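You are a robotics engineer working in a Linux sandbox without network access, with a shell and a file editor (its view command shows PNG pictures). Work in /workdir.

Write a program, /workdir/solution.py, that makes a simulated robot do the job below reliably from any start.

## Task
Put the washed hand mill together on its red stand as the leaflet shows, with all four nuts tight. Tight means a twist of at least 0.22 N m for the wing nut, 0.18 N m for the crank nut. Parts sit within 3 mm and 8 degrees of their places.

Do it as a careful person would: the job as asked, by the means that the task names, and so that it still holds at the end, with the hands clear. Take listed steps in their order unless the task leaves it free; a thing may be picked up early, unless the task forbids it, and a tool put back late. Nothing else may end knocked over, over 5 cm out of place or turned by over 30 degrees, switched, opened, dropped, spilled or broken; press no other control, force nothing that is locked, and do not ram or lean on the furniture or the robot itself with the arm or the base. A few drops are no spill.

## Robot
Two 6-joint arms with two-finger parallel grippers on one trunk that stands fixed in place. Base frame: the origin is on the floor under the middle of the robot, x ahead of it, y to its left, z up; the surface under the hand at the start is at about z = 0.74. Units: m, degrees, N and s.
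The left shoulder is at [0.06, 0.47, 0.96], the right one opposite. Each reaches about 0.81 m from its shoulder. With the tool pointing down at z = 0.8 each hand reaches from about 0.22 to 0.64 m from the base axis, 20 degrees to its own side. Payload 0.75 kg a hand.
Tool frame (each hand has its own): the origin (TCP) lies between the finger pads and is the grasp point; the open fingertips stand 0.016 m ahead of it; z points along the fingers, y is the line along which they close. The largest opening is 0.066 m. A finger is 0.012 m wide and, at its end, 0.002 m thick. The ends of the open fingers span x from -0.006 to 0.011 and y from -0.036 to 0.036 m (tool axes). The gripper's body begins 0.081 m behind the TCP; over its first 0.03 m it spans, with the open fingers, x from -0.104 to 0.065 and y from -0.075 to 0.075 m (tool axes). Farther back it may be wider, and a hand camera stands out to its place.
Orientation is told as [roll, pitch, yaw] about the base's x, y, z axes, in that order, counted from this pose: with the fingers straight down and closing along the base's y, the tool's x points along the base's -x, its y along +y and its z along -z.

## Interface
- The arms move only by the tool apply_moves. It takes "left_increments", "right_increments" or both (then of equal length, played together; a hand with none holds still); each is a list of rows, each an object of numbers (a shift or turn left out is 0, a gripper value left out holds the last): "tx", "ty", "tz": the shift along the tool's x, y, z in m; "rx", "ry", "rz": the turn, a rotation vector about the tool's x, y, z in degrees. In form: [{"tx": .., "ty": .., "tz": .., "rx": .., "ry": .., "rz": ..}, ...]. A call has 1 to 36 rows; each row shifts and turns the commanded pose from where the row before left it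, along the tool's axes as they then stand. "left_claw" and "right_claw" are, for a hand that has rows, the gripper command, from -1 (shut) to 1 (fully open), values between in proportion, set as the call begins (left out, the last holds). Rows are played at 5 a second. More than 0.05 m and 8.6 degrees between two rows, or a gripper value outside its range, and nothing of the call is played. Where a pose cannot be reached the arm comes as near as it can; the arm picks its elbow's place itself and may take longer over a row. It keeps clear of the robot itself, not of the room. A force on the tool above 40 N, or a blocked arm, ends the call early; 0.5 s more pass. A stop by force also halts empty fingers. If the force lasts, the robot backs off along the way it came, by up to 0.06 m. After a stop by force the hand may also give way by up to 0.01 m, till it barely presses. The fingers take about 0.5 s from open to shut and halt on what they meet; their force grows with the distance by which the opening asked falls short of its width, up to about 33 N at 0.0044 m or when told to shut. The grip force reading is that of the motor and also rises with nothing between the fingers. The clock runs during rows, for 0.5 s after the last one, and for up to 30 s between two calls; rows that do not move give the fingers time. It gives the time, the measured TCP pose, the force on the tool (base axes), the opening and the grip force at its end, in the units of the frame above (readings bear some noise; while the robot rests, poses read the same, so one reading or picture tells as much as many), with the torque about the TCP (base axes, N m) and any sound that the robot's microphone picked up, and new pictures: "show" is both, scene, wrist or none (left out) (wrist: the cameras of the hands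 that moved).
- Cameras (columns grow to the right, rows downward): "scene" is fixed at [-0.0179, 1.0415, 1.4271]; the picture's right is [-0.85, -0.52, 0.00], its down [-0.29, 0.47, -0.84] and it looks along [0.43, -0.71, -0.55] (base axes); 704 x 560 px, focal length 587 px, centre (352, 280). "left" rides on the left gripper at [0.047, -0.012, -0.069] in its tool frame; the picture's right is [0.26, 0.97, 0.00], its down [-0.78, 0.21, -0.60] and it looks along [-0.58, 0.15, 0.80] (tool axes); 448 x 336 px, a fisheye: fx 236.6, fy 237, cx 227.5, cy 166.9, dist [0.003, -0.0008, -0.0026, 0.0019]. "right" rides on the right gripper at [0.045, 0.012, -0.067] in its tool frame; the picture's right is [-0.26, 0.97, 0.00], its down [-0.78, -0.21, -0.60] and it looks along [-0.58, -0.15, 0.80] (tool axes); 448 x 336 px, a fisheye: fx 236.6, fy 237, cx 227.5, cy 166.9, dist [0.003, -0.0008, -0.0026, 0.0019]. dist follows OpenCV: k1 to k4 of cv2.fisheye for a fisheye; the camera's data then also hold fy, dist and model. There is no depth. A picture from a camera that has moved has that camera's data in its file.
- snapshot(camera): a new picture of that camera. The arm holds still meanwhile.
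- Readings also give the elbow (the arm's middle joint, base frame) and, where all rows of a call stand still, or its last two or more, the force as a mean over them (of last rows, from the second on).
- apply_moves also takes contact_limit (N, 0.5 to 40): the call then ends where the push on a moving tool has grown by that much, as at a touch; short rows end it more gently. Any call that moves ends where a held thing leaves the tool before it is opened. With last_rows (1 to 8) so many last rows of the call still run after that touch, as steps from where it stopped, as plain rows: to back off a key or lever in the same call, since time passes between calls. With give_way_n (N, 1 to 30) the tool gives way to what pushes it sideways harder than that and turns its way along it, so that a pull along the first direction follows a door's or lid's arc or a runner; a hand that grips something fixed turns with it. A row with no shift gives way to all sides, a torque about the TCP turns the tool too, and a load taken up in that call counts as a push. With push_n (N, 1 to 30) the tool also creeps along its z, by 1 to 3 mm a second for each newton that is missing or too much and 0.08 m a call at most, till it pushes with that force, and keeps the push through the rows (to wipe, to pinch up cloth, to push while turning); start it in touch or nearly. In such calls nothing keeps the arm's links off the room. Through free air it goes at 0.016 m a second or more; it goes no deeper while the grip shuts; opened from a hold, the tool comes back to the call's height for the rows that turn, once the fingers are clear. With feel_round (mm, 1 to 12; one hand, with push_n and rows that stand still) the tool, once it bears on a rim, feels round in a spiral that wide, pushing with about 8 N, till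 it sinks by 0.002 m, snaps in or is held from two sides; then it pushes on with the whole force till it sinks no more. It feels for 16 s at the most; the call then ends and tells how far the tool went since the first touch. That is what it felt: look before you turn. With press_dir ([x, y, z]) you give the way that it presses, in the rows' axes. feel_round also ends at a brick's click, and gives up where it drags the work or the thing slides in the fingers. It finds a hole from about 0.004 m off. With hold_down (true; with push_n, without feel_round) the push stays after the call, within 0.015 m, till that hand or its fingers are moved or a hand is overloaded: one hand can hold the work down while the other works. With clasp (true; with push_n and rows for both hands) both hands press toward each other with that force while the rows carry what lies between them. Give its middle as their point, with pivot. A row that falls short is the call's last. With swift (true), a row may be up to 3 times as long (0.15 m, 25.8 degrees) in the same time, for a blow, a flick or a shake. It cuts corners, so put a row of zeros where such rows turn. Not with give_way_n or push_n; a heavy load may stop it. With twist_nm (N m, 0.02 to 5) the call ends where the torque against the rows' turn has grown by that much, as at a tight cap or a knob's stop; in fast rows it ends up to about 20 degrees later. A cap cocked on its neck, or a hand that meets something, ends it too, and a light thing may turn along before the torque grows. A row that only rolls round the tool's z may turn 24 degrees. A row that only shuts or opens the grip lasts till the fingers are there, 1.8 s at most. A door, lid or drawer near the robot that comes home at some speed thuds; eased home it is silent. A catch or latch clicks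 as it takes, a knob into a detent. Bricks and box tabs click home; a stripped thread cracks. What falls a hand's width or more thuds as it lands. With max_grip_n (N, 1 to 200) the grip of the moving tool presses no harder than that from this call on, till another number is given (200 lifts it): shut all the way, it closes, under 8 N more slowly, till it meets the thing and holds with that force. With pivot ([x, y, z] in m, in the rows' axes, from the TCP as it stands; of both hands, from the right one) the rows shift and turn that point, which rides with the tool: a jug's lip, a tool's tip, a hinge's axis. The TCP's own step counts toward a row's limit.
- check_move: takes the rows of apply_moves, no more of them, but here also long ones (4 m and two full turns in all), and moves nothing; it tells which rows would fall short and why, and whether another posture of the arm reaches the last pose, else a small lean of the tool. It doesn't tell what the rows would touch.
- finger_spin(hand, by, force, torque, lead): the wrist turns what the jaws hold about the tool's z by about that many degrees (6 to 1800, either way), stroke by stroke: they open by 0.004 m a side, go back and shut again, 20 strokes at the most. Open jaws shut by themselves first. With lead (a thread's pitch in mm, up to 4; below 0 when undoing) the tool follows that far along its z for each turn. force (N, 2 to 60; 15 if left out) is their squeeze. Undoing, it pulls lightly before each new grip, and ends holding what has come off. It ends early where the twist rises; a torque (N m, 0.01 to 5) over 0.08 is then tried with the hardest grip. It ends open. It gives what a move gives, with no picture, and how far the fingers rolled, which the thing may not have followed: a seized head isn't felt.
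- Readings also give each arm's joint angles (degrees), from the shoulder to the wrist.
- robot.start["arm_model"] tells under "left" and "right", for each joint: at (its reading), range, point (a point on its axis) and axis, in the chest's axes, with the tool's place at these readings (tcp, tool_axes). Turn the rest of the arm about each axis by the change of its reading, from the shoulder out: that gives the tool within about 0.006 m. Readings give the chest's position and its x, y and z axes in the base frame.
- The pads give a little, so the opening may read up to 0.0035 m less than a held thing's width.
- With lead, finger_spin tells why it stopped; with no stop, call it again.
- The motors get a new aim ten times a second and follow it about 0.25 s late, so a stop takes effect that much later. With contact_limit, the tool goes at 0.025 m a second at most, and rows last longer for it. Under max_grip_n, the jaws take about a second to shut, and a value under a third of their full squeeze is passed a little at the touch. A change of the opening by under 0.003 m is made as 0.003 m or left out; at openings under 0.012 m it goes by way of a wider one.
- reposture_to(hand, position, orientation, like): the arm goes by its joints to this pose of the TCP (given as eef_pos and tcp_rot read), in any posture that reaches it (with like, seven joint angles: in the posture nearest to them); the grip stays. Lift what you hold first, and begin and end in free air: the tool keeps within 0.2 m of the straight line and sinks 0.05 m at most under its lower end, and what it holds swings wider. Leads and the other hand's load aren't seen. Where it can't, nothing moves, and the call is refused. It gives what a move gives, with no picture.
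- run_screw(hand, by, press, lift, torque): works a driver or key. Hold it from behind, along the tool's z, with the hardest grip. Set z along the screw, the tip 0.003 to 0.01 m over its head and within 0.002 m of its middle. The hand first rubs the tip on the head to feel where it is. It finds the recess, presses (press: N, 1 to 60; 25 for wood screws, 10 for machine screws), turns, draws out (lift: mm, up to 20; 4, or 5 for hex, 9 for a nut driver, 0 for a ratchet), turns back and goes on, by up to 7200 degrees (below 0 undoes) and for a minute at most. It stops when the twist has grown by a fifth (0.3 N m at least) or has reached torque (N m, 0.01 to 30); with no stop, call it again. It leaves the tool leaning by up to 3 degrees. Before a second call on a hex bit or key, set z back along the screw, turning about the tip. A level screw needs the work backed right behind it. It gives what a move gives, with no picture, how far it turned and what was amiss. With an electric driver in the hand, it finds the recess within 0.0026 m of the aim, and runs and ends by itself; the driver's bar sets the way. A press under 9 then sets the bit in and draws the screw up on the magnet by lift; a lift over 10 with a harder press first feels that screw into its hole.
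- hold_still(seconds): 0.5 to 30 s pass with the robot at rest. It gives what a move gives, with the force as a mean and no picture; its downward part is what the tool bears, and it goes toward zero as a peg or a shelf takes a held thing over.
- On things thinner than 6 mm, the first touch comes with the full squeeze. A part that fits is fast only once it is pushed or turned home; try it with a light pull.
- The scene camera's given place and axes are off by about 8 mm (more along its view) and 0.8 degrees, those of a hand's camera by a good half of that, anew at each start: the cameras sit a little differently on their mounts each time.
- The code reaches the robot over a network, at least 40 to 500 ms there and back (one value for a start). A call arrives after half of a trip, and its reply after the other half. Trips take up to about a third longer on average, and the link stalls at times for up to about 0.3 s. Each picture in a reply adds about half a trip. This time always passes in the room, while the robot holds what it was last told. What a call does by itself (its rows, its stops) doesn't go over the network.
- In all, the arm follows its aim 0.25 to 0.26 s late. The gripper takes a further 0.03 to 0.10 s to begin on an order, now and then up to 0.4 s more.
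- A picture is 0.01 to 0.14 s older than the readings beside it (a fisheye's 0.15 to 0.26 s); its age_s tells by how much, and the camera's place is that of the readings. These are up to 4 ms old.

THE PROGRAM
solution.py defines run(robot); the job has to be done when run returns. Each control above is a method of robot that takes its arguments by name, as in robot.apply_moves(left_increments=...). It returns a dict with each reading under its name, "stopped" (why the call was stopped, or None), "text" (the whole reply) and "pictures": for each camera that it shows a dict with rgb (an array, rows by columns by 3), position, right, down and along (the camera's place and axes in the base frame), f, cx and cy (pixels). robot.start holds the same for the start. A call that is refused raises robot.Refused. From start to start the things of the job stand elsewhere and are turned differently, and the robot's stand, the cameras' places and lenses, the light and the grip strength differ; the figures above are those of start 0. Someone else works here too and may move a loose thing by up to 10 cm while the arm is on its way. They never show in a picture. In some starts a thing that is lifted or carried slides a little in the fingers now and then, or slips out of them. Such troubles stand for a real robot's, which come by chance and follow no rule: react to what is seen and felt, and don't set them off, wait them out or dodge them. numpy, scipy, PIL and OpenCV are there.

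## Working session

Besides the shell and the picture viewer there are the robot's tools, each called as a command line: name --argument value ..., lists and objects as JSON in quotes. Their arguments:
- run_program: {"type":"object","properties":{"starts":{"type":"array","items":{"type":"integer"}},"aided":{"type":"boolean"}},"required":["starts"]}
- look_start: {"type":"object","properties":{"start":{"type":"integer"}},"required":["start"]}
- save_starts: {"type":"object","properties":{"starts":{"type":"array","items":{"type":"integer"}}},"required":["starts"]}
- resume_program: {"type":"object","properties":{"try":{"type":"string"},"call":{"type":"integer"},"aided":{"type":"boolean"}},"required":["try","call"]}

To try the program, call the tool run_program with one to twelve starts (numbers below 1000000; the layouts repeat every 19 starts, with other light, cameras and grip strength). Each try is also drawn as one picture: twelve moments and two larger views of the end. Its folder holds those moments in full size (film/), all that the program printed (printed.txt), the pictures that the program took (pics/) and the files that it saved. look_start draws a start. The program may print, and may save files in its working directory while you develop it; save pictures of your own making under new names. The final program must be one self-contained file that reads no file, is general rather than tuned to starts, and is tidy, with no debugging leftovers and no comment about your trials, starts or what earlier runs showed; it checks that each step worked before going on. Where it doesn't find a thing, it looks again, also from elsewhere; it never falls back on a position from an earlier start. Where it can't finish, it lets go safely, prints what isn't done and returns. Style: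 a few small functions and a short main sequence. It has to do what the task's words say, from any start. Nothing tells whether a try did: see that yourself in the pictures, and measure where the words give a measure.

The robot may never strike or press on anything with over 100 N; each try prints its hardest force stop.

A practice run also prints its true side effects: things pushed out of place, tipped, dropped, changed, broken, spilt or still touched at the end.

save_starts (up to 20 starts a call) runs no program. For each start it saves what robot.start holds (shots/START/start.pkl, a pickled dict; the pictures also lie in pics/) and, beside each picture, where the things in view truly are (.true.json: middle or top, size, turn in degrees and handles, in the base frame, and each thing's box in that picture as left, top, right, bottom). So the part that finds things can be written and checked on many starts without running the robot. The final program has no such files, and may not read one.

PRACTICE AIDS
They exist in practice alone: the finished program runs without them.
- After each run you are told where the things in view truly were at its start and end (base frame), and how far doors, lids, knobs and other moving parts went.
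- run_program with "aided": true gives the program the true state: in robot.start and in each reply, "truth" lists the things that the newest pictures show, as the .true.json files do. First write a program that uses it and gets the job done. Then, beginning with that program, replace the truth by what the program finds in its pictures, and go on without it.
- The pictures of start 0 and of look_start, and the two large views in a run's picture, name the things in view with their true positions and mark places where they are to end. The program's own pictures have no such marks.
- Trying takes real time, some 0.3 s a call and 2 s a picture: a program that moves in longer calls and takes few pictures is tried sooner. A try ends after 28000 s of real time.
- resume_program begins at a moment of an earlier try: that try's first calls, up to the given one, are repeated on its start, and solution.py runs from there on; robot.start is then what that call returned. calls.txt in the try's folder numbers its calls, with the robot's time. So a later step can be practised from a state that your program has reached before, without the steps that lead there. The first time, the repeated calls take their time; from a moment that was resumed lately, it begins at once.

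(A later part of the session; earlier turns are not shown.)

```bash
cd /workdir && cat src/h_plan.py
```

```text
# ---------------------------------------------------------------- planning

TRUNK = np.maximum(0.125 * (X < 0.187), ((X < 0.17) & (abs(Y) < 0.2))
                   * (0.23 + np.sqrt(np.maximum(0.17 ** 2 - X ** 2 - Y ** 2, 0)))).astype(np.float32)
BODY = Shape(box(-20, 20, 75, -100, -81), slab([(38, -74), (55, -61), (68, -79), (51, -96), (20, -96), (20, -84)], 24),
             box(-104, -20, 24, -145, -95), box(-35, 35, 40, -200, -100), step=11 * MM).skin
FINGER_TIP = SHAPES['finger'].skin[SHAPES['finger'].skin[:, 2] > -8 * MM]
FINGER_ROOT = SHAPES['finger'].skin[SHAPES['finger'].skin[:, 2] <= -8 * MM][::5]
FOREARM_SKIN = Shape(box(-24, 24, 34, -90, 24), box(-34, 34, 34, -240, -90), step=14 * MM).skin
Plan = namedtuple('Plan', 'cost arm grip hold gap goal', defaults=[np.inf] + 5 * [None])


def both(points, gap):
    """Points of one finger, on both fingers at this opening."""
    points = points + (0, gap / 2, 0)
    return np.vstack([points, points * (1, -1, 1)])


def hand_points(*gaps):
    return np.vstack([BODY[::2], *(both(np.vstack([FINGER_ROOT[::3], FINGER_TIP[::10]]), gap) for gap in gaps)])


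def spots(poses, points):
    """Where the points lie at each of many poses."""
    poses = poses.astype(np.float32)
    return points.astype(np.float32) @ poses[:, :3, :3].swapaxes(1, 2) + poses[:, None, :3, 3]


class Terrain:
    """The heights of what stands on the table, widened by several margins."""
    MARGINS = {0: 0.0, 1: 1.5 * MM, 2: 3.5 * MM, 4: 6.5 * MM, 7: 12 * MM, 11: 20 * MM}

    def __init__(self, things, keep_off):
        heights = np.max([height_map(things), keep_off, TRUNK], 0)
        heights = np.where(heights > 0, heights + TABLE, 0).astype(np.float32)
        self.layers = [(cv2.dilate(heights, disc(radius)), margin) for radius, margin in self.MARGINS.items()]

    def room(self, points):
        """For each set of points, its distance from the things, up to 25 mm."""
        over, room = np.ravel_multi_index(cells(points), CELLS), np.full(len(points), 25 * MM)
        for layer, margin in self.layers:
            room = np.minimum(room, np.maximum((points[..., 2] - layer.take(over)).min(1), margin))
        return room

    def arm_room(self, arm, q, points):
        """The same for the forearm and for points that ride with the tool, with the table counted in."""
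        rooms = []
        for some in np.array_split(q, len(q) // 200 + 1):
            tools = arm.tool(some)
            forearms = tools @ shift(z=-HAND) @ turn(-some[:, 5]) @ turn(-some[:, 4], 1)
            places = np.hstack([spots(tools, points), spots(forearms, FOREARM_SKIN)])
            rooms.append(np.minimum(self.room(places), places[..., 2].min(1) - TABLE))
        return np.concatenate(rooms)


def strain(q):
    """How awkward postures are: near a joint's limit, or stretched; infinite where they cannot be taken."""
    margin = np.minimum(q - LIMITS[0], LIMITS[1] - q) / DEG
    cost = (np.clip(1 - margin / (10, 10, 30, 25, 20, 25), 0, 1) ** 2).sum(-1) * 2 + (q[..., 5] / np.pi) ** 2 * 0.2
    return np.where(margin.min(-1) > 0.8, cost, np.inf)


def slant(tools):
    """The angle between the fingers and straight down."""
    return np.arccos(np.clip(-tools[..., 2, 2], -1, 1))


def route(arm, goal, terrain, points):
    """Postures that lead to the goal, high enough for the points that ride with the tool to clear everything."""
    def risk(a, b, leaving=False):
        ends = spots(arm.tool(np.linspace(a, b, 5)), points[::20])
        count = int(norm(np.diff(ends, axis=0), axis=2).max() * 4 / (12 * MM)) + 2
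        room = terrain.arm_room(arm, np.linspace(a, b, count), points)
        tight = room < 3 * MM
        return (np.clip(1 - room / (20 * MM), 0, 1) ** 2).sum() + 100 * tight[tight.argmin() * leaving:].sum()

    def ways_up(q):
        tool, ways = arm.tool(q), [(0.0, q)]
        back = -unit((tool[:3, 3] - arm.shoulder[:3, 3]) * (1, 1, 0))
        for rise in np.arange(0.04, min(0.34, 1.15 - tool[2, 3]), 0.04):
            above = arm.joints(np.array([shift(*(rise * UP + b * back)) @ tool for b in np.arange(0, rise + 0.01, 0.02)]))
            ways += [(rise + risk(q, way, True), way) for way in above[arm.reachable(above)][:1]]
        return ways

    best, pairs = (np.inf, []), itertools.product(ways_up(arm.q), ways_up(goal))
    for cost, a, b in sorted(((up + down, a, b) for (up, a), (down, b) in pairs), key=cheapest):
        if cost < best[0]:
            best = min(best, (cost + risk(a, b), [a, b, goal]), key=cheapest)
    if best[0] > 100:
        raise Blocked('there is no free way for the arm')
    return [q for q, last in zip(best[1], [arm.q, *best[1]]) if abs(q - last).max() > 1e-6]


class Grip:
    """A way to pinch a part, in millimetres and degrees in its own frame: at which height, how wide it is there, how
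    far the fingertips reach past that point and from which sides. A wall is pinched at a `radius` and has a `slope`;
    a knob stands `aside`. `middle` is the point across the fingers that meets the part. `tilts` bounds the hand's
    tilt against the part's axis; below zero the camera comes round to see the part's lower end."""

    def __init__(self, z, width, past=5, sides=range(0, 360, 5), radius=0, slope=0, aside=0, middle=2.5, squeeze=200,
                 tilts=(-176, 176)):
        self.width, self.sides, self.squeeze, self.tilts = width * MM, np.radians(sides), squeeze, tilts
        self.origin, self.point = shift(aside * MM), shift(0, radius * MM, z * MM) @ turn(-slope * DEG, 0)
        self.pinch = shift(middle * MM, 0, TIP - past * MM)
        self.release = np.clip(self.width + 6 * MM, 14 * MM, OPENING)
        self.rolls = (0, np.pi) if radius or slope else (0,)

    def tools(self, limit, fine):
        """The tool's poses in the part's frame, tilted up to a limit. A tilted fingertip is drawn back a little."""
        least, most = np.clip(self.tilts, -limit, limit)
        tilts = np.arange(least, most + 1, 2 if fine else 8) * DEG
        back = np.array([shift(z=-min(2.5 * abs(np.sin(2 * tilt)), 1.5) * MM) for tilt in tilts])
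        sides = turn(self.sides if fine or len(self.sides) < 13 else self.sides[::3])[:, None]
        return np.concatenate([self.origin @ sides @ self.point @ turn(np.pi + tilts, 1) @ turn(roll)
                               @ inv(self.pinch) @ back for roll in self.rolls]).reshape(-1, 4, 4)


FLATS, CORNERS = range(0, 360, 60), range(30, 390, 60)
GRIPS = {
    'bush': [Grip(24.5, 34)],
    'shaft': [Grip(122, 16, 8, FLATS, tilts=(-24, 16)), Grip(88, 16, 7, FLATS, tilts=(-56, -32)),
              Grip(88, 17, 7, CORNERS, tilts=(-56, -32))],
    'sweeper': [Grip(18, 32, 5, CORNERS)],
    'round plate': [Grip(13.5, 31.2)],
    'auger': [Grip(31, 34, 8, tilts=(-56, -16))],
    'guard': [Grip(34, 4, 6, range(135, 410, 5), 56)],
    'spacer': [Grip(18, 18, 8)],
    'eared plate': [Grip(13.5, 58)],
    'buffer': [Grip(5.5, 22, 4, squeeze=8)],
    'wing nut': [Grip(6.5, 17.5, 4.5, (0, 180), middle=0.7)],
    'hopper': [Grip(62, 3, 7, radius=51.3, slope=21.6)],
    'crank': [Grip(7.5, 26, 5, [*range(-30, 45, 5), *range(150, 215, 5)])],
    'crank nut': [Grip(12.5, 31.4, middle=0.7)],
}
# These serve only to move a part about on the table.
SPARE_GRIPS = {
    'bush': [Grip(10, 23.4), Grip(14, 28, 3, slope=90)],
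    'shaft': [Grip(80, 16.5, 6, range(0, 360, 30), tilts=(-144, -32))],
    'sweeper': [Grip(21, 32, 2.5)],
    'auger': [Grip(31, 34, 8), Grip(20, 34, 6)],
    'spacer': [Grip(21, 18, 3)],
    'wing nut': [Grip(18, 38.6, 5, (90, 270)), Grip(6, 12, 4, [0], slope=90)],
    'crank': [Grip(37, 25, 6, [*range(45, 140, 5), *range(225, 320, 5)], aside=89.5)],
    'crank nut': [Grip(14.5, 31.4, 3)],
}
LIFT = 40 * MM


def reach_costs(arm, tools, rise):
    """How awkward it is to come straight down to these poses from so far above."""
    cost = np.maximum(strain(arm.joints(tools)), 0.8 * strain(arm.joints(shift(z=rise) @ tools)))
    return np.where(slant(tools) < 58 * DEG, cost + (slant(tools) / (35 * DEG)) ** 2, np.inf)


def ease(arm, points):
    """How awkward it is for an arm to pinch something at these points."""
    tools = np.array([turn(arm.bearing(points.T)) @ turn(np.pi - tilt, 1) for tilt in np.arange(0, 57, 7) * DEG])
    tools[..., :3, 3] = points
    return reach_costs(arm, tools, LIFT).min(0)


def crowding(arm, tools, gap, terrain, tip_terrain):
    """How tight it is for the hand at these poses; infinite where it would strike something."""
    tips = spots(tools, both(FINGER_TIP, gap))
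    tip_room = np.where(tips[..., 2].min(1) > TABLE - 0.5 * MM, tip_terrain.room(tips), 0)
    room = terrain.arm_room(arm, arm.joints(tools), np.vstack([BODY, both(FINGER_ROOT, gap)]))
    cost = np.clip(1 - tip_room / (6 * MM), 0, 1) ** 2 + 1.5 * np.clip(1 - room / (12 * MM), 0, 1) ** 2
    return np.where((tip_room > 0.5 * MM) & (room > 1.2 * MM), cost + 4 * (room < 2.5 * MM), np.inf)


def pickups(arms, thing, grips, others, keep_off):
    """The ways to take a thing: for each arm and grip a plan of arrays, without a goal."""
    terrains = Terrain([*others, thing], keep_off), Terrain(others, keep_off)
    for fine in (False, True):
        ways = []
        for arm, (rank, grip) in itertools.product(arms, enumerate(grips)):
            holds = grip.tools(176 if lean(thing.pose) > 30 * DEG else 56, fine)
            askew = np.arcsin(np.clip(abs((thing.pose @ holds)[:, 2, 1]), 0, 1)) * (thing.name != 'hopper')
            costs = reach_costs(arm, thing.pose @ holds, LIFT) + np.where(askew < 30 * DEG, 3 * askew ** 2, np.inf)
            holds, costs = holds[np.isfinite(costs)], costs[np.isfinite(costs)] + 0.3 * rank
            if len(holds):
                gaps = np.minimum(grip.width + np.array([18, 12, 7]) * MM, OPENING)
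                tight = np.array([crowding(arm, thing.pose @ holds, gap, *terrains) + 0.3 * k for k, gap in enumerate(gaps)])
                ways.append(Plan(costs + tight.min(0), arm, grip, holds, gaps[tight.argmin(0)]))
        if least_cost(ways) < 2.5:
            break
    return ways


def least_cost(ways):
    return min((way.cost.min() for way in ways), default=np.inf)


def best_plan(ways, goals, goal_costs, rise, terrain):
    """The cheapest pair of a way to take a thing and a goal to let it go at."""
    best = Plan()
    for costs, arm, grip, holds, gaps, _ in ways:
        some = np.argsort(costs)[:min(np.isfinite(costs).sum(), 200000 // len(goals))]
        bounds = [reach_costs(arm, goals @ holds[k], rise) + costs[k] + goal_costs for k in some]
        bounds = np.ravel(bounds)
        order = np.argsort(bounds)[:np.isfinite(bounds).sum()]
        for batch in np.array_split(order, len(order) // 150 + 1)[:60]:
            if not len(batch) or bounds[batch[0]] > best.cost:
                break
            hold, goal = some[batch // len(goals)], batch % len(goals)
            total = bounds[batch] + crowding(arm, goals[goal] @ holds[hold], grip.release, terrain, terrain)
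            k = total.argmin()
            best = min(best, Plan(total[k], arm, grip, holds[hold[k]], gaps[hold[k]], goals[goal[k]]), key=cheapest)
    return best
```

```bash
cd /workdir && cat src/i_bench.py
```

```text
# ---------------------------------------------------------------- looking, taking and putting down

SEARCH_ORDER = ('hopper', 'eared plate', 'round plate', 'guard', 'crank', 'sweeper', 'crank nut', 'block', 'bush',
                'spacer', 'auger', 'wing nut', 'buffer')
COUNTS = {'spacer': 3, 'buffer': 3, 'wing nut': 3}
AS_TAKEN, IN_FINGERS = spread(1, 0.5, 0.3, 0.3, 0.2, 3), spread(0.3, 0.1, 0.2, 0.1, 0.3, 0.3)
AS_SLIPPED = spread(0.7, 0.2, 0.5, 0.3, 2, 0.5)


def posture(arm, bearing, reach, height, out=0, side=0, roll=0):
    """Joint angles for a hand held over the table; degrees count toward the arm's own side."""
    return unchain(turn(bearing * DEG * arm.outward) @ shift(reach, 0, height - arm.shoulder[2, 3])
                   @ turn(side * DEG * arm.outward, 0) @ turn(np.pi - out * DEG, 1) @ turn(roll * DEG * arm.outward))


def parking(arm):
    return posture(arm, 30, 0.3, 1.05)


def riding_points(arm, *gaps):
    """Points on the hand, at these openings or its present one, and on what it holds."""
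    points = hand_points(*gaps or [arm.gap])
    if arm.load:
        skin = arm.load.shape.skin
        points = np.vstack([points, carry(inv(arm.hold), skin[::len(skin) // 700])])
    return points


class Bench:
    """The two arms and all that is known about the table. `mill` lists the stand and what is already on it,
    `keep_off` holds the heights of obstacles that have no model, and `ground` marks what is surely table."""

    def __init__(self, robot):
        self.arms = [Arm(robot, 'right'), Arm(robot, 'left')]
        self.things, self.mill, self.ground = [], [], None
        self.keep_off = np.zeros(CELLS, np.float32)

    def others(self, *things):
        return [other for other in self.things if other not in things]

    def near(self, thing):
        return [other for other in self.others(thing)
                if norm(other.centre - thing.centre) < other.shape.radius + thing.shape.radius + 0.1]

    def terrain(self, *without):
        return Terrain(self.others(*without), self.keep_off)

    def above(self, arm, pose, least, points, room=4 * MM):
        """The lowest pose, at least so far straight over this one, that leaves room for the riding points."""
        poses = np.array([shift(z=rise) @ pose for rise in np.arange(0, 0.24, 3 * MM)])
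        poses = poses[:max(np.cumprod(arm.reachable(arm.joints(poses))).sum(), 1)]
        clear = self.terrain(arm.load).arm_room(arm, np.nan_to_num(arm.joints(poses)), points) > room
        clear[:int(least / (3 * MM))], clear[-1] = False, True
        return poses[clear.argmax()]

    def withdraw(self, arm, least):
        """Lifts a hand straight up until it is free to move on."""
        points = riding_points(arm) if arm.load else riding_points(arm, arm.gap, OPENING)
        pose = self.above(arm, arm.tool(), least, points, (11 if arm.load else 7) * MM)
        for _ in range(3):
            if arm.tool()[2, 3] < pose[2, 3] - 3.5 * MM:
                arm.glide(pose, 6 * MM if arm.load else 10 * MM)

    def move(self, arm, q, gap=None, **options):
        """Takes an arm, and what it holds, over everything to a posture. An empty hand sets its opening."""
        if not arm.reachable(q):
            raise Blocked(f'the {arm.side} arm cannot reach that far')
        path = route(arm, q, self.terrain(arm.load), riding_points(arm, gap or arm.gap))
        arm.follow(path, 25 * MM if arm.load else 40 * MM, claw=gap and claw(gap), **{'rest': 2, **options})

    def travel(self, arm, pose, gap=None, **options):
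        """The same to a pose of the tool, once the other arm is out of the way."""
        for other in self.arms:
            if other is not arm and abs(other.q - parking(other)).max() > 6 * DEG:
                self.move(other, parking(other))
        self.move(arm, arm.joints(pose), gap, **options)

    def view_from(self, arm, pose):
        self.travel(arm, pose, OPENING, rest=3, show='wrist')
        return View(arm)

    def peek(self, point, radius, count):
        """Takes pictures of a place from several sides."""
        arm = min(self.arms, key=lambda arm: norm(arm.shoulder[:3, 3] - point))
        poses = np.array([shift(*point) @ turn(side) @ turn(np.pi - tilt, 1) @ turn(roll - side) @ shift(-8 * MM, 0, -away)
                          for away in 50 * MM + np.array([1.2, 2, 3, 4.5]) * np.clip(radius, 20 * MM, 60 * MM)
                          for side in arm.bearing(point) + np.arange(-90, 181, 45) * DEG
                          for tilt in np.array([4, 18, 32, 46, 58]) * DEG for roll in np.arange(0, 360, 45) * DEG])
        costs = strain(arm.joints(poses)) + slant(poses) ** 2 + 8 * norm(poses[:, :3, 3] - point, axis=1)
        poses, costs = poses[np.isfinite(costs)], costs[np.isfinite(costs)]
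        if not len(poses):
            return []
        costs[self.terrain().arm_room(arm, arm.joints(poses), hand_points(0, OPENING / 2, OPENING)[::2]) < 15 * MM] = np.inf
        sights, views = unit((poses @ arm.mount)[:, :3, 3] - point), []
        for _ in range(count + 3):
            if len(views) == count or not np.isfinite(costs).any():
                break
            k = np.argmin(costs + 0.15 * abs(arm.joints(poses) - arm.q).max(1))
            with suppress(Blocked):
                views.append(self.view_from(arm, poses[k]))
            costs = costs + 4 * np.clip(1 - norm(sights - sights[k], axis=1) / 0.7, 0, 1)
        return views

    def survey(self):
        """Takes pictures of the whole table."""
        views = []
        for arm, bearings in zip(self.arms, ((8, -10, -27, -44, -61), (35, 12, -11, -34, -57))):
            for stop in ([(a, 0.33, 0.97, -12, 0, 0) for a in bearings] + [(a, 0.53, 0.98, 12, 0, 155) for a in bearings[::-1]]
                         + [(a - 12, 0.42, 0.98, 8, 15, 80) for a in bearings[:3]]
                         + [(bearings[3], 0.5, 0.98, 20, 10, 60), (bearings[4] + 8, 0.5, 0.98, 20, -10, -60)]
                         + [(a + 8, 0.38, 1.02, 0, -18, -90) for a in bearings[3:0:-1]]):
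                with suppress(Blocked):
                    views.append(self.view_from(arm, arm.tool(posture(arm, *stop))))
        return views

    def area(self):
        return (X > 0.22) & (X < 0.8) & (clearance(self.keep_off == 0) > 16 * MM)

    def explore(self):
        """Calibrates the arms, then finds the stand, the leaflet and the parts."""
        for _ in range(3):
            views = self.survey()
            calibrate(self.arms, views)
            search = Search(views, self.area())
            self.mill = [stand for _, stand in search.find('stand', 1, [])]
            if self.mill:
                break
        else:
            raise Missing('the stand is nowhere to be seen')
        self.things, parts = list(self.mill), []
        for name in SEARCH_ORDER:
            if name == 'crank':
                self.keep_off = leaflet_heights(views, self.things)
                search.area = self.area()
            found = search.find(name, COUNTS.get(name, 1), self.things)
            if name == 'bush' and not (found and found[0][0] > SURE):
                found = search.find(name, 1, self.things, fallen=True)
            shaft = [(merit, Thing('shaft', thing.pose @ shift(z=4 * MM))) for merit, thing in found if name == 'block']
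            parts = best_apart(parts + found + shaft)
            self.things = self.mill + [thing for _, thing in parts]
        self.ground = hull(height_map(self.things))

    def search(self, name, known, spot=None):
        """Finds a thing that is not among the known ones: round a spot if one is given, then all over the table."""
        if spot is not None:
            area = self.area() & (np.hypot(X - spot[0], Y - spot[1]) < 0.15)
            for merit, thing in Search(self.peek(np.r_[spot[:2], TABLE], 0.08, 4), area).find(name, 1, known, fallen=True):
                if merit > SURE - 0.1:
                    return thing
        for _ in range(2):
            for _, thing in Search(self.survey(), self.area()).find(name, 1, known, fallen=True):
                return thing
        raise Missing(f'the {name} is nowhere to be seen')

    def loose(self, name):
        """A part of this name that is not yet on the mill."""
        if not any(thing.name == name for thing in self.others(*self.mill)):
            self.things.append(self.search(name, self.things))
        return next(thing for thing in self.others(*self.mill) if thing.name == name)

    def measure(self, thing):
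        """Fixes the pose of a loose thing from close by, and tells whether it is there."""
        views, others, pose = self.peek(thing.centre, thing.shape.radius, 2), self.near(thing), thing.pose
        if thing.name in ('round plate', 'auger', 'shaft') and lean(thing.pose) < 10 * DEG:
            adjust(thing, views, spread(2, 2, 1, 0.1, 0.1, 5), others)
            best_turn(thing, views, others, range(0, 60, 12))
        if weigh(thing, views, others, height_map(others)) > LIKELY:
            return True
        thing.pose = pose
        return False

    def holder(self, thing):
        return next((arm for arm in self.arms if arm.load is thing), None)

    def locate(self, thing):
        """Measures a loose thing, wherever it has got to."""
        if self.holder(thing):
            self.see_load(self.holder(thing))
        elif not self.measure(thing):
            thing.pose = self.search(thing.name, self.others(thing), thing.centre).pose
            if not self.measure(thing):
                raise Trouble(f'the {thing.name} cannot be made out')

    def see_load(self, arm, leeway=IN_FINGERS):
        """Looks how the load lies in the fingers: as before, unless it fits much better as having slid or swung."""
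        view, thing = arm.look(), arm.load
        if not arm.holds(arm.grip):
            raise Trouble(f'the {thing.name} has slipped from the fingers')
        tool = arm.tool(view.q)
        thing.pose = before = tool @ inv(arm.grasp)
        pinch, others, trials = tool @ arm.grip.pinch, self.near(thing), []
        move, support = fit([thing], [view], pinch, leeway, others)
        arm.hold = inv(move @ before) @ tool
        for drop, swing in itertools.product(range(0, 37 if thing.name == 'shaft' else 7, 3), range(-15, 16, 5)):
            slip = shift(z=-drop * MM) @ pinch @ turn(swing * DEG, 1) @ inv(pinch)
            move, better = fit([Thing(thing.name, slip @ before)], [view], pinch, AS_SLIPPED, others)
            trials.append((support + 0.12 - better, inv(move @ slip @ before) @ tool))
        cost, slipped = min(trials, key=cheapest)
        if cost < 0:
            arm.hold = arm.grasp = slipped
        thing.pose = tool @ inv(arm.hold)
        return view

    def see_mill(self, views, point, others, leeway=0.5):
        """Corrects the place of the whole mill, as it appears from where these pictures were taken."""
        move, _ = fit(self.mill, views, shift(*point), spread(leeway, leeway, leeway / 5, 0.003, 0.003, 0.05), others, 4)
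        for thing in self.mill:
            thing.pose = move @ thing.pose
        return move

    def take(self, thing, plan):
        """Pinches a thing as planned, and lifts it."""
        if self.holder(thing):
            return
        arm, grip, pose = plan.arm, plan.grip, thing.pose @ plan.hold
        tips, skin = carry(pose, TIP * UP), thing.skin
        rise = skin[norm((skin - tips)[:, :2], axis=1) < 35 * MM, 2].max() - tips[2]
        self.travel(arm, self.above(arm, pose, rise + 12 * MM, hand_points(plan.gap)), plan.gap)
        move, support = fit([thing], [arm.look()], shift(*thing.centre), spread(1, 1, 0.1, 0.1, 0.1, 1), self.near(thing))
        if support < 0.3:
            raise Trouble(f'the {thing.name} is not where it was')
        thing.pose = move @ thing.pose
        pose = thing.pose @ plan.hold
        arm.settle(shift(z=rise + 5 * MM) @ pose, 1.5 * MM, 3 * MM)
        arm.glide(shift(z=1.5 * MM) @ pose)
        arm.settle(pose, 1.4 * MM, 1.1 * MM)
        if not arm.shut(grip):
            raise Trouble(f'the fingers have missed the {thing.name}')
        centring = carry(inv(arm.tool()) @ pose, grip.pinch[:3, 3])[1] * arm.tool()[:3, 1] * (1, 1, 0)
        arm.load, arm.grip, arm.source, arm.doubt = thing, grip, thing.pose, 2.0
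        arm.hold = arm.grasp = inv(shift(*-centring) @ thing.pose) @ arm.tool()
        self.see_load(arm, AS_TAKEN)
        arm.grasp = arm.hold
        self.withdraw(arm, 30 * MM)
        self.see_load(arm)
        self.withdraw(arm, 0)

    def let_go(self, arm, rest, rise):
        """Opens the hand, counts on the load to come to rest at a pose, and leaves it."""
        arm.open(arm.grip.release)
        arm.load.pose, arm.load, arm.doubt = rest, None, 2.0
        self.withdraw(arm, rise)

    def set_down(self, arm, goal, rest):
        """Carries the load to a goal, and lets it go there."""
        self.travel(arm, self.above(arm, goal @ arm.hold, 25 * MM, riding_points(arm)))
        self.see_load(arm)
        arm.glide(shift(z=4 * MM) @ goal @ arm.hold)
        arm.glide(shift(z=-1.5 * MM) @ goal @ arm.hold, free=False)
        self.let_go(arm, rest, 30 * MM)

    def recover(self):
        """Gets the hands clear after a trouble. They keep what they still hold."""
        for arm in self.arms:
            with suppress(Trouble):
                if arm.load and not arm.shut(arm.grip):
                    arm.load.pose, arm.load = arm.tool() @ inv(arm.hold), None
                if abs(arm.q - parking(arm)).max() > 6 * DEG:
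                    if not arm.load:
                        arm.open(arm.gap + 12 * MM)
                    self.withdraw(arm, 20 * MM)

    def empty_hands(self):
        """Takes what the hands still hold back to where it came from, or else lowers it onto what is under it."""
        for arm in self.arms:
            if arm.load:
                with self.attempt():
                    self.set_down(arm, arm.source, arm.source)
            if arm.load:
                skin = carry(arm.tool() @ inv(arm.hold), arm.load.shape.skin)
                drop = (skin[:, 2] - TABLE - height_map(self.others(arm.load))[cells(skin)]).min()
                with suppress(Trouble):
                    arm.glide(shift(z=-drop) @ arm.tool(), free=False)
                self.let_go(arm, arm.tool() @ inv(arm.hold), 30 * MM)

    @contextmanager
    def attempt(self):
        """Goes on after a trouble, with the hands clear."""
        try:
            yield
        except Trouble as trouble:
            print(f'Starting over, as {trouble}.')
            self.recover()

    def park(self):
        for arm in self.arms:
            self.move(arm, parking(arm))
```

```bash
cd /workdir && cat src/j_mill.py
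```

```text
# ---------------------------------------------------------------- the steps of the leaflet

ANY_TURN, SIXTHS = range(0, 360, 15), range(0, 360, 60)
CRANK_HEADING = -90 * DEG


class Step:
    """A part's place. Heights are those of its underside over the stand's, in millimetres: at its seat, at the
    narrow gates on its way down, clear of everything, and how far it may be left to slide down by itself.
    A nut also has the torque that it needs."""

    def __init__(self, name, seat, gates, clear, host='stand', turns=ANY_TURN, post=None, slide=0, torque=0):
        self.name, self.host, self.turns, self.post, self.slide, self.torque = name, host, turns, post, slide, torque
        self.seat, self.gates, self.clear = seat * MM, np.array(gates) * MM, clear * MM

    def axis(self, mill, height):
        """The upright frame on the part's way down at this height."""
        stand, host = mill[0].pose, named(mill, self.host).pose
        point = carry(host, (stand[2, 3] + height - host[2, 3]) * UP)
        if self.post is not None:
            point = carry(stand @ turn(self.post * DEG), (POST * MM, 0, height))
        return shift(*point) @ turn(heading(host if self.host == 'shaft' else stand))

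    def offset(self, mill, thing):
        """How far a thing is beside the axis, and over the seat."""
        miss = thing.pose[:3, 3] - self.axis(mill, self.seat)[:3, 3]
        return norm(miss[:2]), miss[2]

    def goals(self, mill):
        """The poses in which the part may be let go, and their costs."""
        seat, slides = self.axis(mill, self.seat), range(0, self.slide + 1, 4 if self.slide > 6 else 2)
        return (np.array([shift(z=slide * MM) @ seat @ turn(angle * DEG) for angle in self.turns for slide in slides]),
                np.array([slide / 15 for _ in self.turns for slide in slides]))


POSTS = (0, 120, 240)
STEPS = [
    Step('bush', 32, [50], 50, slide=6),
    Step('shaft', 34, [60], 60, 'bush', range(30, 390, 60)),
    Step('sweeper', 52, [186, 162], 186, 'shaft', SIXTHS, slide=48),
    Step('round plate', 75, [197, 173], 197, 'shaft', SIXTHS, slide=32),
    Step('auger', 93, [197, 173], 197, 'shaft', SIXTHS, slide=8),
    Step('guard', 44, [], 197, turns=[0], slide=20),
    *(Step('spacer', 60, [114], 114, post=post, slide=8) for post in POSTS),
    Step('eared plate', 86, [114], 197, turns=POSTS, slide=16),
    *(Step('buffer', 93, [114], 114, post=post, slide=4) for post in POSTS),
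    *(Step('wing nut', 102, [114], 114, post=post, torque=0.22) for post in POSTS),
    Step('hopper', 93, [105], 197, 'eared plate', slide=4),
    Step('crank', 173, [197, 185], 197, 'shaft', SIXTHS),
    Step('crank nut', 186.5, [197], 197, 'shaft', torque=0.18),
]


def named(things, name):
    return next(thing for thing in things if thing.name == name)


# ---------------------------------------------------------------- bringing parts within easy reach

EASY = 3.5


def ways_to_take(bench, thing, grips):
    """The ways to take a thing with these grips, or the one in which it is held already."""
    arm = bench.holder(thing)
    if arm:
        return [Plan(np.zeros(1), arm, grip, arm.hold[None], [arm.gap]) for grip in grips if grip is arm.grip]
    return pickups(bench.arms, thing, grips, bench.others(thing), bench.keep_off)


def all_grips(name):
    return GRIPS[name] + SPARE_GRIPS.get(name, [])


def direct_plan(bench, step, thing):
    ways = ways_to_take(bench, thing, GRIPS[thing.name])
    return best_plan(ways, *step.goals(bench.mill), step.clear - step.seat + 10 * MM, bench.terrain(thing))


def tipped(shape, rest, tilt):
    """A resting pose tipped up on the table, and how high its middle then is."""
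    pose = turn(tilt, 0) @ shift(*-carry(rest, shape.centre)) @ rest
    height = -carry(pose, shape.skin)[:, 2].min()
    return shift(z=TABLE + height) @ pose, height


def stances(thing):
    """Poses over the origin in which to let go of a thing, each with the pose in which it then comes to rest:
    as it lies now, or nearer to upright, which may fall as far short as its weight will make up for."""
    for rest in resting_poses(thing.shape)[thing.name == 'shaft':]:
        righting = (lean(thing.pose) - lean(rest)) / DEG
        for tilt in np.radians(max(righting - 108, 0) + np.array([0, 12, 24]) if righting > 45 else [0]):
            (pose, height), (_, farther) = tipped(thing.shape, rest, tilt), tipped(thing.shape, rest, tilt + 12 * DEG)
            if righting > -20 and (farther > height or not tilt):
                yield pose, rest, tilt


def stopovers(bench, step, thing, ways, count=30):
    """Goals on free parts of the table from which a part is easy to take further: poses, rests and costs."""
    room = clearance(np.maximum(height_map(bench.things), bench.keep_off) == 0) - thing.shape.radius
    free = np.argwhere(((room > 8 * MM) & (clearance(bench.ground) > 25 * MM))[::10, ::10]) * 10
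    points = np.c_[CORNER + free * CELL, np.full(len(free), TABLE + 20 * MM)]
    seat = carry(bench.mill[0].pose, [(step.seat + 30 * MM) * UP])
    there = np.min([ease(way.arm, points) + way.cost.min() for way in ways], 0)
    onward = np.min([ease(arm, points) + np.minimum(ease(arm, seat), 9) for arm in bench.arms], 0)
    costs = onward + 2 * np.clip(1 - room[tuple(free.T)] / (60 * MM), 0, 1) ** 2
    some = np.argsort(there + costs)[:count]
    places = np.concatenate([shift(*points[k, :2]) @ turn(np.arange(0, 360, 30) * DEG) for k in some])
    halfway = places @ shift(z=TABLE + 10 * MM) @ turn(45 * DEG, 0) @ turn(np.pi, 1)
    righting = np.min([reach_costs(arm, halfway @ turn(roll * DEG), LIFT) for arm in bench.arms for roll in (90, -90)], 0)
    return map(np.concatenate, zip(*[
        (places @ pose, places @ rest,
         np.repeat(costs[some], 12) + (tilt / (17 * DEG)) ** 2 + (1 + 2 * lean(rest) + righting if lean(rest) > 30 * DEG else 0))
        for pose, rest, tilt in stances(thing)]))


def ferry_plan(bench, step, thing, look_ahead=True):
    """The best move to a stopover, with the cost of the way on from there counted in, and the rest there."""
    ways, terrain = ways_to_take(bench, thing, all_grips(thing.name)), bench.terrain(thing)
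    best, pose = (Plan(), None), thing.pose
    if not ways:
        return best
    goals, rests, costs = stopovers(bench, step, thing, ways)
    for _ in range(4):
        plan = best_plan(ways, goals, costs, LIFT, terrain)
        if plan.cost >= best[0].cost:
            break
        thing.pose = rest = rests[norm(goals - plan.goal, axis=(1, 2)).argmin()]
        onward = min(direct_plan(bench, step, thing).cost, 20) if look_ahead and lean(rest) < 30 * DEG else 0
        thing.pose = pose
        if plan.cost + onward < best[0].cost:
            best = plan._replace(cost=plan.cost + onward), rest
        if onward < 2:
            break
        alike = np.exp(-norm(goals[:, :3, 3] - plan.goal[:3, 3], axis=1) / 0.05) * (1 + goals[:, :3, 0] @ plan.goal[:3, 0])
        costs = costs + 2 * alike
    return best


def ferry(bench, thing, plan, rest):
    bench.take(thing, plan)
    bench.set_down(plan.arm, plan.goal, rest)


def make_ready(bench, step, thing):
    """Moves a part about on the table, if need be, until it can be taken to its place; returns that plan.
    A part that is still held after a trouble is taken afresh, except for the shaft, which does not stand alone."""
    for _ in range(5):
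        bench.locate(thing)
        plan = direct_plan(bench, step, thing)
        cost = plan.cost + 50 * bool(bench.holder(thing) and thing.name != 'shaft')
        detour, rest = ferry_plan(bench, step, thing) if cost > EASY else (Plan(), None)
        if cost < detour.cost + 1:
            return plan
        if not np.isfinite(detour.cost):
            break
        ferry(bench, thing, detour, rest)
    raise Trouble(f'the {thing.name} cannot be taken as it lies')


def hemmed_in_later(bench, steps):
    """The parts, with their steps, that are much easier to take now than once the mill has grown."""
    mill, fixed = list(bench.mill), [thing for thing in bench.things if thing.name == 'block']
    for step, after in zip(steps, steps[1:] + [None]):
        if not after or after.name != step.name:
            for thing in [thing for thing in bench.others(*bench.mill) if thing.name == step.name != 'shaft']:
                later = least_cost(pickups(bench.arms, thing, all_grips(step.name), mill + fixed, bench.keep_off))
                if later > EASY and least_cost(ways_to_take(bench, thing, all_grips(step.name))) < later - 1:
                    yield step, thing
        mill.append(Thing(step.name, step.goals(mill)[0][0]))


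def fetch_ahead(bench, steps):
    """Brings out the parts that the growing mill would hem in."""
    for step, thing in hemmed_in_later(bench, steps):
        for _ in range(3):
            with bench.attempt():
                bench.locate(thing)
                plan, rest = ferry_plan(bench, step, thing, look_ahead=False)
                if np.isfinite(plan.cost):
                    ferry(bench, thing, plan, rest)
                break
        bench.empty_hands()


# ---------------------------------------------------------------- putting parts on

PECKS = [(r * np.cos(2.4 * k), r * np.sin(2.4 * k)) for k, r in enumerate(np.r_[0, 0, 0.4:3.4:22j] * MM)]


def look_down(bench, arm, step, height, lodging):
    """Corrects from one picture the poses of the load, of the mill, and of the part that is to take the load,
    which was last known at `lodging` on the stand."""
    view, host = bench.see_load(arm), named(bench.mill, step.host)
    host.pose = bench.mill[0].pose @ lodging
    bench.see_mill([view], step.axis(bench.mill, height)[:3, 3], [arm.load])
    if step.host != 'stand':
        move, _ = fit([host], [view], host.pose, spread(0.4, 0.4, 0.01, 0.01, 0.01, 1), bench.others(host), 4)
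        host.pose = move @ host.pose


def enter(bench, arm, step, gate, angle):
    """Dips the load at a gate, each time after a fresh look and later a little to one side, until it sinks in."""
    def lower(depth, offset=(0, 0)):
        pose = shift(*offset) @ step.axis(bench.mill, gate - depth) @ turn(angle)
        arm.glide(pose @ arm.hold, 2.5 * MM, free=depth < 0)
        return step.axis(bench.mill, gate)[2, 3] - (arm.tool() @ inv(arm.hold))[2, 3]

    enough = 2.2 * MM if step.torque else 3.5 * MM
    lodging = inv(bench.mill[0].pose) @ named(bench.mill, step.host).pose
    for offset in PECKS:
        if lower(-5 * MM) < -15 * MM:
            raise Trouble(f'the {step.name} meets something over its place')
        look_down(bench, arm, step, gate, lodging)
        lower(-2.5 * MM, offset)
        depth = lower(4.5 * MM, offset)
        if depth > enough or depth > 1.2 * MM and lower(7 * MM) > enough:
            return
    raise Trouble(f'the {step.name} does not go into its place')


def turning_range(bench, arm, step, angle):
    """The angles about its stud through which the hand can turn a held nut, in the order that tightens it."""
    angles = angle + np.arange(360, -361, -5) * DEG
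    high, low = [arm.joints(step.axis(bench.mill, step.clear + rise) @ turn(angles) @ arm.hold) for rise in (15 * MM, -7 * MM)]
    good = (strain(high) < 3) & (abs(np.diff(high[:, 5], append=9)) < 1)
    good &= bench.terrain(arm.load).arm_room(arm, np.nan_to_num(low), BODY) > 4 * MM
    good[len(angles) // 2] = True
    bad = np.flatnonzero(np.r_[True, ~good[1:]])
    return angles[bad[bad < len(angles) // 2].max() + 1:bad[bad > len(angles) // 2].min()]


def put_on(bench, step, thing):
    """Takes a part to its place and lets it go there; a nut gets its first turn."""
    plan = make_ready(bench, step, thing)
    arm, mill = plan.arm, bench.mill
    angle, release = heading(plan.goal) - heading(step.axis(mill, 0)), plan.goal[2, 3] - mill[0].pose[2, 3]
    bench.take(thing, plan)
    angles = turning_range(bench, arm, step, angle) if step.torque else np.array([angle])
    bench.travel(arm, bench.above(arm, step.axis(mill, step.clear) @ turn(angles[0]) @ arm.hold, 12 * MM, riding_points(arm)))
    for gate in step.gates:
        enter(bench, arm, step, gate, angles[0])
    if step.torque:
        arm.follow(arm.joints(step.axis(mill, step.clear - 7 * MM) @ turn(angles) @ arm.hold), free=False)
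        bench.let_go(arm, step.axis(mill, step.clear - 4.5 * MM) @ turn(angles[-1]), 25 * MM)
    else:
        arm.glide(step.axis(mill, release) @ turn(angle) @ arm.hold, free=False)
        bench.let_go(arm, step.axis(mill, step.seat) @ turn(angle), max(step.clear - release, 20 * MM) + 10 * MM)


def height_over_seat(bench, step, thing):
    """Looks how far a part is from being down in its place; infinite where it is not on its way there."""
    if step.offset(bench.mill, thing)[0] > 5 * MM:
        return np.inf
    seat = step.axis(bench.mill, step.seat)
    thing.pose = seat = seat @ turn(heading(thing.pose) - heading(seat))
    views, others, trials = bench.peek(thing.centre, thing.shape.radius, 2), bench.near(thing), []
    seat, tilt = bench.see_mill(views, thing.centre, [thing], 1) @ seat, 2 if thing.name == 'crank' else 0.3
    for angle, rise in itertools.product(range(0, 180 if thing.name == 'wing nut' else 1, 20),
                                         np.arange(0, step.clear - step.seat + 4 * MM, 4 * MM)):
        thing.pose = shift(z=rise) @ seat @ turn(angle * DEG)
        support = adjust(thing, views, spread(1, 1, 1, tilt, tilt, 1), others, 4)
        trials.append((0.05 * (rise > 0) - support, thing.pose, support))
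        if trials[0][0] < -0.55:
            break
    _, thing.pose, support = min(trials, key=cheapest)
    return step.offset(bench.mill, thing)[1] if support > 0.33 else np.inf


# ---------------------------------------------------------------- nuts

PITCH, SPIN_GAP, FORK_GAP, STROKE = 1.3 * MM, 48 * MM, 21 * MM, 162 * DEG
WRENCH_GRIPS = {'wing nut': Grip(13, 16.8, 6.5), 'crank nut': Grip(12.5, 31.4)}


def wrench_pose(nut, slope):
    """The tool's pose on a nut, with the fingers along an axis of the given slope."""
    grip = WRENCH_GRIPS[nut.name]
    return (shift(*(nut.pose @ grip.point)[:3, 3]) @ slope @ turn(heading(nut.pose)) @ turn(np.pi, 1)
            @ shift(z=-grip.pinch[2, 3]))


def wrench_posture(bench, step, nut):
    """The arm, and the least slope, with which the hand can roll all round a nut on its stud."""
    terrain = Terrain([thing for thing in bench.others(nut) if thing.name != 'buffer'], bench.keep_off)
    slopes = [(turn(side) @ turn(tilt, 1) @ turn(-side), tilt) for tilt in np.arange(0, 27) * DEG
              for side in np.arange(0, 360 if tilt else 1, 8) * DEG]
    best, seated = (np.inf,), Thing(nut.name, step.axis(bench.mill, step.seat))
    for arm, (slope, tilt) in itertools.product(bench.arms, slopes):
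        tool = wrench_pose(seated, slope)
        cost = strain(arm.joints(shift(z=14 * MM) @ tool) * (1 - ROLL)) + tilt / (6 * DEG)
        if cost < best[0]:
            sweep = arm.joints(tool) * (1 - ROLL) + np.arange(-165, 166, 10)[:, None] * DEG * ROLL
            room = terrain.arm_room(arm, sweep, np.vstack([BODY, both(FINGER_ROOT, SPIN_GAP)])).min()
            best = min(best, (cost + 4 * max(1 - room / (4 * MM), 0) + 100 * (room < 1 * MM), arm, slope), key=cheapest)
    if best[0] > 100:
        raise Trouble(f'there is no room to turn the {nut.name}')
    return best[1:]


def wrench_joints(arm, nut, slope, start):
    """The posture on a nut with the last joint at `start`, or for a wing nut at the next angle that suits its wings."""
    q = arm.joints(wrench_pose(nut, slope))
    q[5] = start + ((q[5] - start) % np.pi if nut.name == 'wing nut' else 0)
    return q


def approach_nut(bench, arm, nut, slope, start):
    pose = arm.tool(wrench_joints(arm, nut, slope, start))
    bench.travel(arm, bench.above(arm, pose, 25 * MM, hand_points(SPIN_GAP)), SPIN_GAP)
    arm.glide(shift(z=3 * MM) @ pose)


def meet_nut(bench, arm, step, nut, slope, start):
    """Rolls the open hand back, looks how far the nut has come, and closes in on it."""
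    q, winged = wrench_joints(arm, nut, slope, start), nut.name == 'wing nut'
    arm.open(SPIN_GAP)
    arm.roll(q[5] - arm.q[5], rest=3, show='wrist')
    views, others = [View(arm)], bench.near(nut)
    nut.pose = bench.see_mill(views, nut.centre, [nut]) @ nut.pose
    if winged:
        nut.pose = shift(*step.axis(bench.mill, step.seat)[:2, 3], nut.pose[2, 3]) @ turn(heading(nut.pose))
        best_turn(nut, views, others, range(0, 180, 15), spread(0.003, 0.003, 1, 0.01, 0.01, 8))
    else:
        adjust(nut, views, spread(0.7, 0.7, 1.5, 0.01, 0.01, 0.01), others)
    near = (1.8 if winged else 1.2) * MM
    arm.settle(arm.tool(wrench_joints(arm, nut, slope, max(q[5] - np.pi / 2 * winged, -STROKE))), near, near)
    if winged:
        arm.open(FORK_GAP)
    elif not arm.shut(WRENCH_GRIPS[nut.name]):
        raise Trouble(f'the fingers have missed the {nut.name}')


def screwed(nut, angle):
    return nut.pose @ shift(z=-PITCH * angle / (2 * np.pi)) @ turn(-angle)


def feel_tight(arm, end, torque):
    """Rolls on in small steps, up to an angle of the last joint, and tells whether the nut resists enough."""
    twists, tight = [0.0] * 3, False
    try:
        while not tight and arm.q[5] < end - 3 * DEG and len(twists) < 30:
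            arm.roll(min(end - arm.q[5], np.clip(torque + 0.25 - twists[-1], 0.15, 0.4) * 28 * DEG))
            twists.append(arm.twist())
            tight = twists[-1] > torque + 0.18 or min(twists[-3:]) > torque + 0.06
        arm.roll(arm.q[5] - arm.order[5])
    except Trouble:
        return tight or not arm.reply['stopped']
    return tight


def tighten_wing_nut(bench, arm, step, nut, slope):
    """Turns the wings with the fingers as a loose fork, slowly near the seat, until they resist."""
    for _ in range(25):
        meet_nut(bench, arm, step, nut, slope, -STROKE)
        start, pace = arm.q[5], 7 if step.offset(bench.mill, nut)[1] < 2.5 * MM else 16
        with suppress(Trouble):
            arm.roll(STROKE - start, pace=pace * DEG, twist_nm=0.15)
        tight = arm.reply['stopped'] and feel_tight(arm, STROKE, step.torque)
        nut.pose = screwed(nut, max(arm.q[5] - start - 35 * DEG, 0))
        if tight:
            return True
    return False


def tighten_crank_nut(bench, arm, step, nut, slope):
    """Runs the nut down in long strokes, and tightens it in careful ones. The shaft would turn along, so the hand
    brakes it by leaning it against its bush: gently in the long strokes, firmly in the careful ones, which are so
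    short that the push stays on the flat of a finger."""
    inward, limit, firm = -unit((nut.centre - arm.shoulder[:3, 3]) * (1, 1, 0)), np.inf, 9
    for _ in range(30):
        careful = min(step.offset(bench.mill, nut)[1], limit) < 1.2 * MM
        meet_nut(bench, arm, step, nut, slope, -125 * DEG if careful else -STROKE)
        start, height = arm.q[5], min(step.offset(bench.mill, nut)[1], limit)
        if careful:
            firm = min(firm + 0.7, 15)
            with arm.pressing(firm * inward - 2 * UP):
                if feel_tight(arm, start + 70 * DEG, step.torque):
                    return True
        else:
            angle, limit = np.clip((height - 0.8 * MM) / PITCH * 2 * np.pi, 20 * DEG, STROKE - start), 0
            with suppress(Trouble), arm.pressing(4.5 * inward - 3 * UP):
                arm.roll(angle, pace=14 * DEG, twist_nm=0.2)
                limit = height - 0.5 * PITCH * angle / (2 * np.pi)
        nut.pose = screwed(nut, arm.q[5] - start)
    return False


def tighten(bench, step, nut):
    """Screws a nut down, and tells whether it has become tight."""
    arm, slope = wrench_posture(bench, step, nut)
    approach_nut(bench, arm, nut, slope, -STROKE)
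    tight = (tighten_wing_nut if nut.name == 'wing nut' else tighten_crank_nut)(bench, arm, step, nut, slope)
    arm.open(SPIN_GAP)
    bench.withdraw(arm, 30 * MM)
    return tight


def point_crank(bench, step):
    """Turns the shaft by its tight nut: first to settle it in the middle, then until the crank points as shown."""
    crank, nut, angle = named(bench.mill, 'crank'), named(bench.mill, 'crank nut'), 300 * DEG
    bench.mill.remove(nut)
    arm, slope = wrench_posture(bench, step, nut)
    for _ in range(4):
        approach_nut(bench, arm, nut, slope, -angle / 2)
        meet_nut(bench, arm, step, nut, slope, -angle / 2)
        centring = shift(*(bench.mill[0].pose - nut.pose)[:2, 3])
        arm.glide(centring @ arm.tool(), free=False)
        arm.roll(angle, pace=14 * DEG, twist_nm=0.2)
        nut.pose = centring @ nut.pose
        arm.open(SPIN_GAP)
        bench.withdraw(arm, 30 * MM)
        crank.pose = step.axis(bench.mill, crank.pose[2, 3] - bench.mill[0].pose[2, 3])
        best_turn(crank, bench.peek(nut.centre, 0.06, 2), bench.near(crank), range(0, 360, 4))
        angle = wrap(heading(crank.pose) - heading(bench.mill[0].pose) - CRANK_HEADING)
        if abs(angle) < 4 * DEG:
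            return
    raise Trouble('the crank does not point as the leaflet shows')


# ---------------------------------------------------------------- the job

def install(bench, step):
    """Gets one part into its place, starting over where something goes wrong."""
    thing, tight = bench.loose(step.name), not step.torque
    if step.name == 'crank nut':
        knob_ring = abs(np.hypot(X - bench.mill[0].pose[0, 3], Y - bench.mill[0].pose[1, 3]) - 89.5 * MM) < 14 * MM
        bench.keep_off[knob_ring] = 234 * MM
    for _ in range(9):
        with bench.attempt():
            height = height_over_seat(bench, step, thing)
            if tight and height < 2.8 * MM:
                return bench.mill.append(thing)
            if step.torque and height < step.clear - step.seat:
                tight = tighten(bench, step, thing)
            else:
                put_on(bench, step, thing)
    raise Trouble(f'the {step.name} could not be put in its place')


def run(robot):
    bench, steps = Bench(robot), list(STEPS)
    try:
        bench.park()
        bench.explore()
        while steps:
            if steps[0].name in ('bush', 'sweeper'):
                fetch_ahead(bench, steps)
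            install(bench, steps[0])
            steps.pop(0)
        point_crank(bench, STEPS[-1])
        print('The mill is put together and its four nuts are tight.')
    except (Trouble, Missing, robot.Refused) as trouble:
        print(f'Stopped, as {trouble}. Not in place:', ', '.join(step.name for step in steps) or 'nothing')
    with suppress(Trouble, robot.Refused):
        bench.recover()
        bench.empty_hands()
    with suppress(Trouble, robot.Refused):
        bench.park()
```

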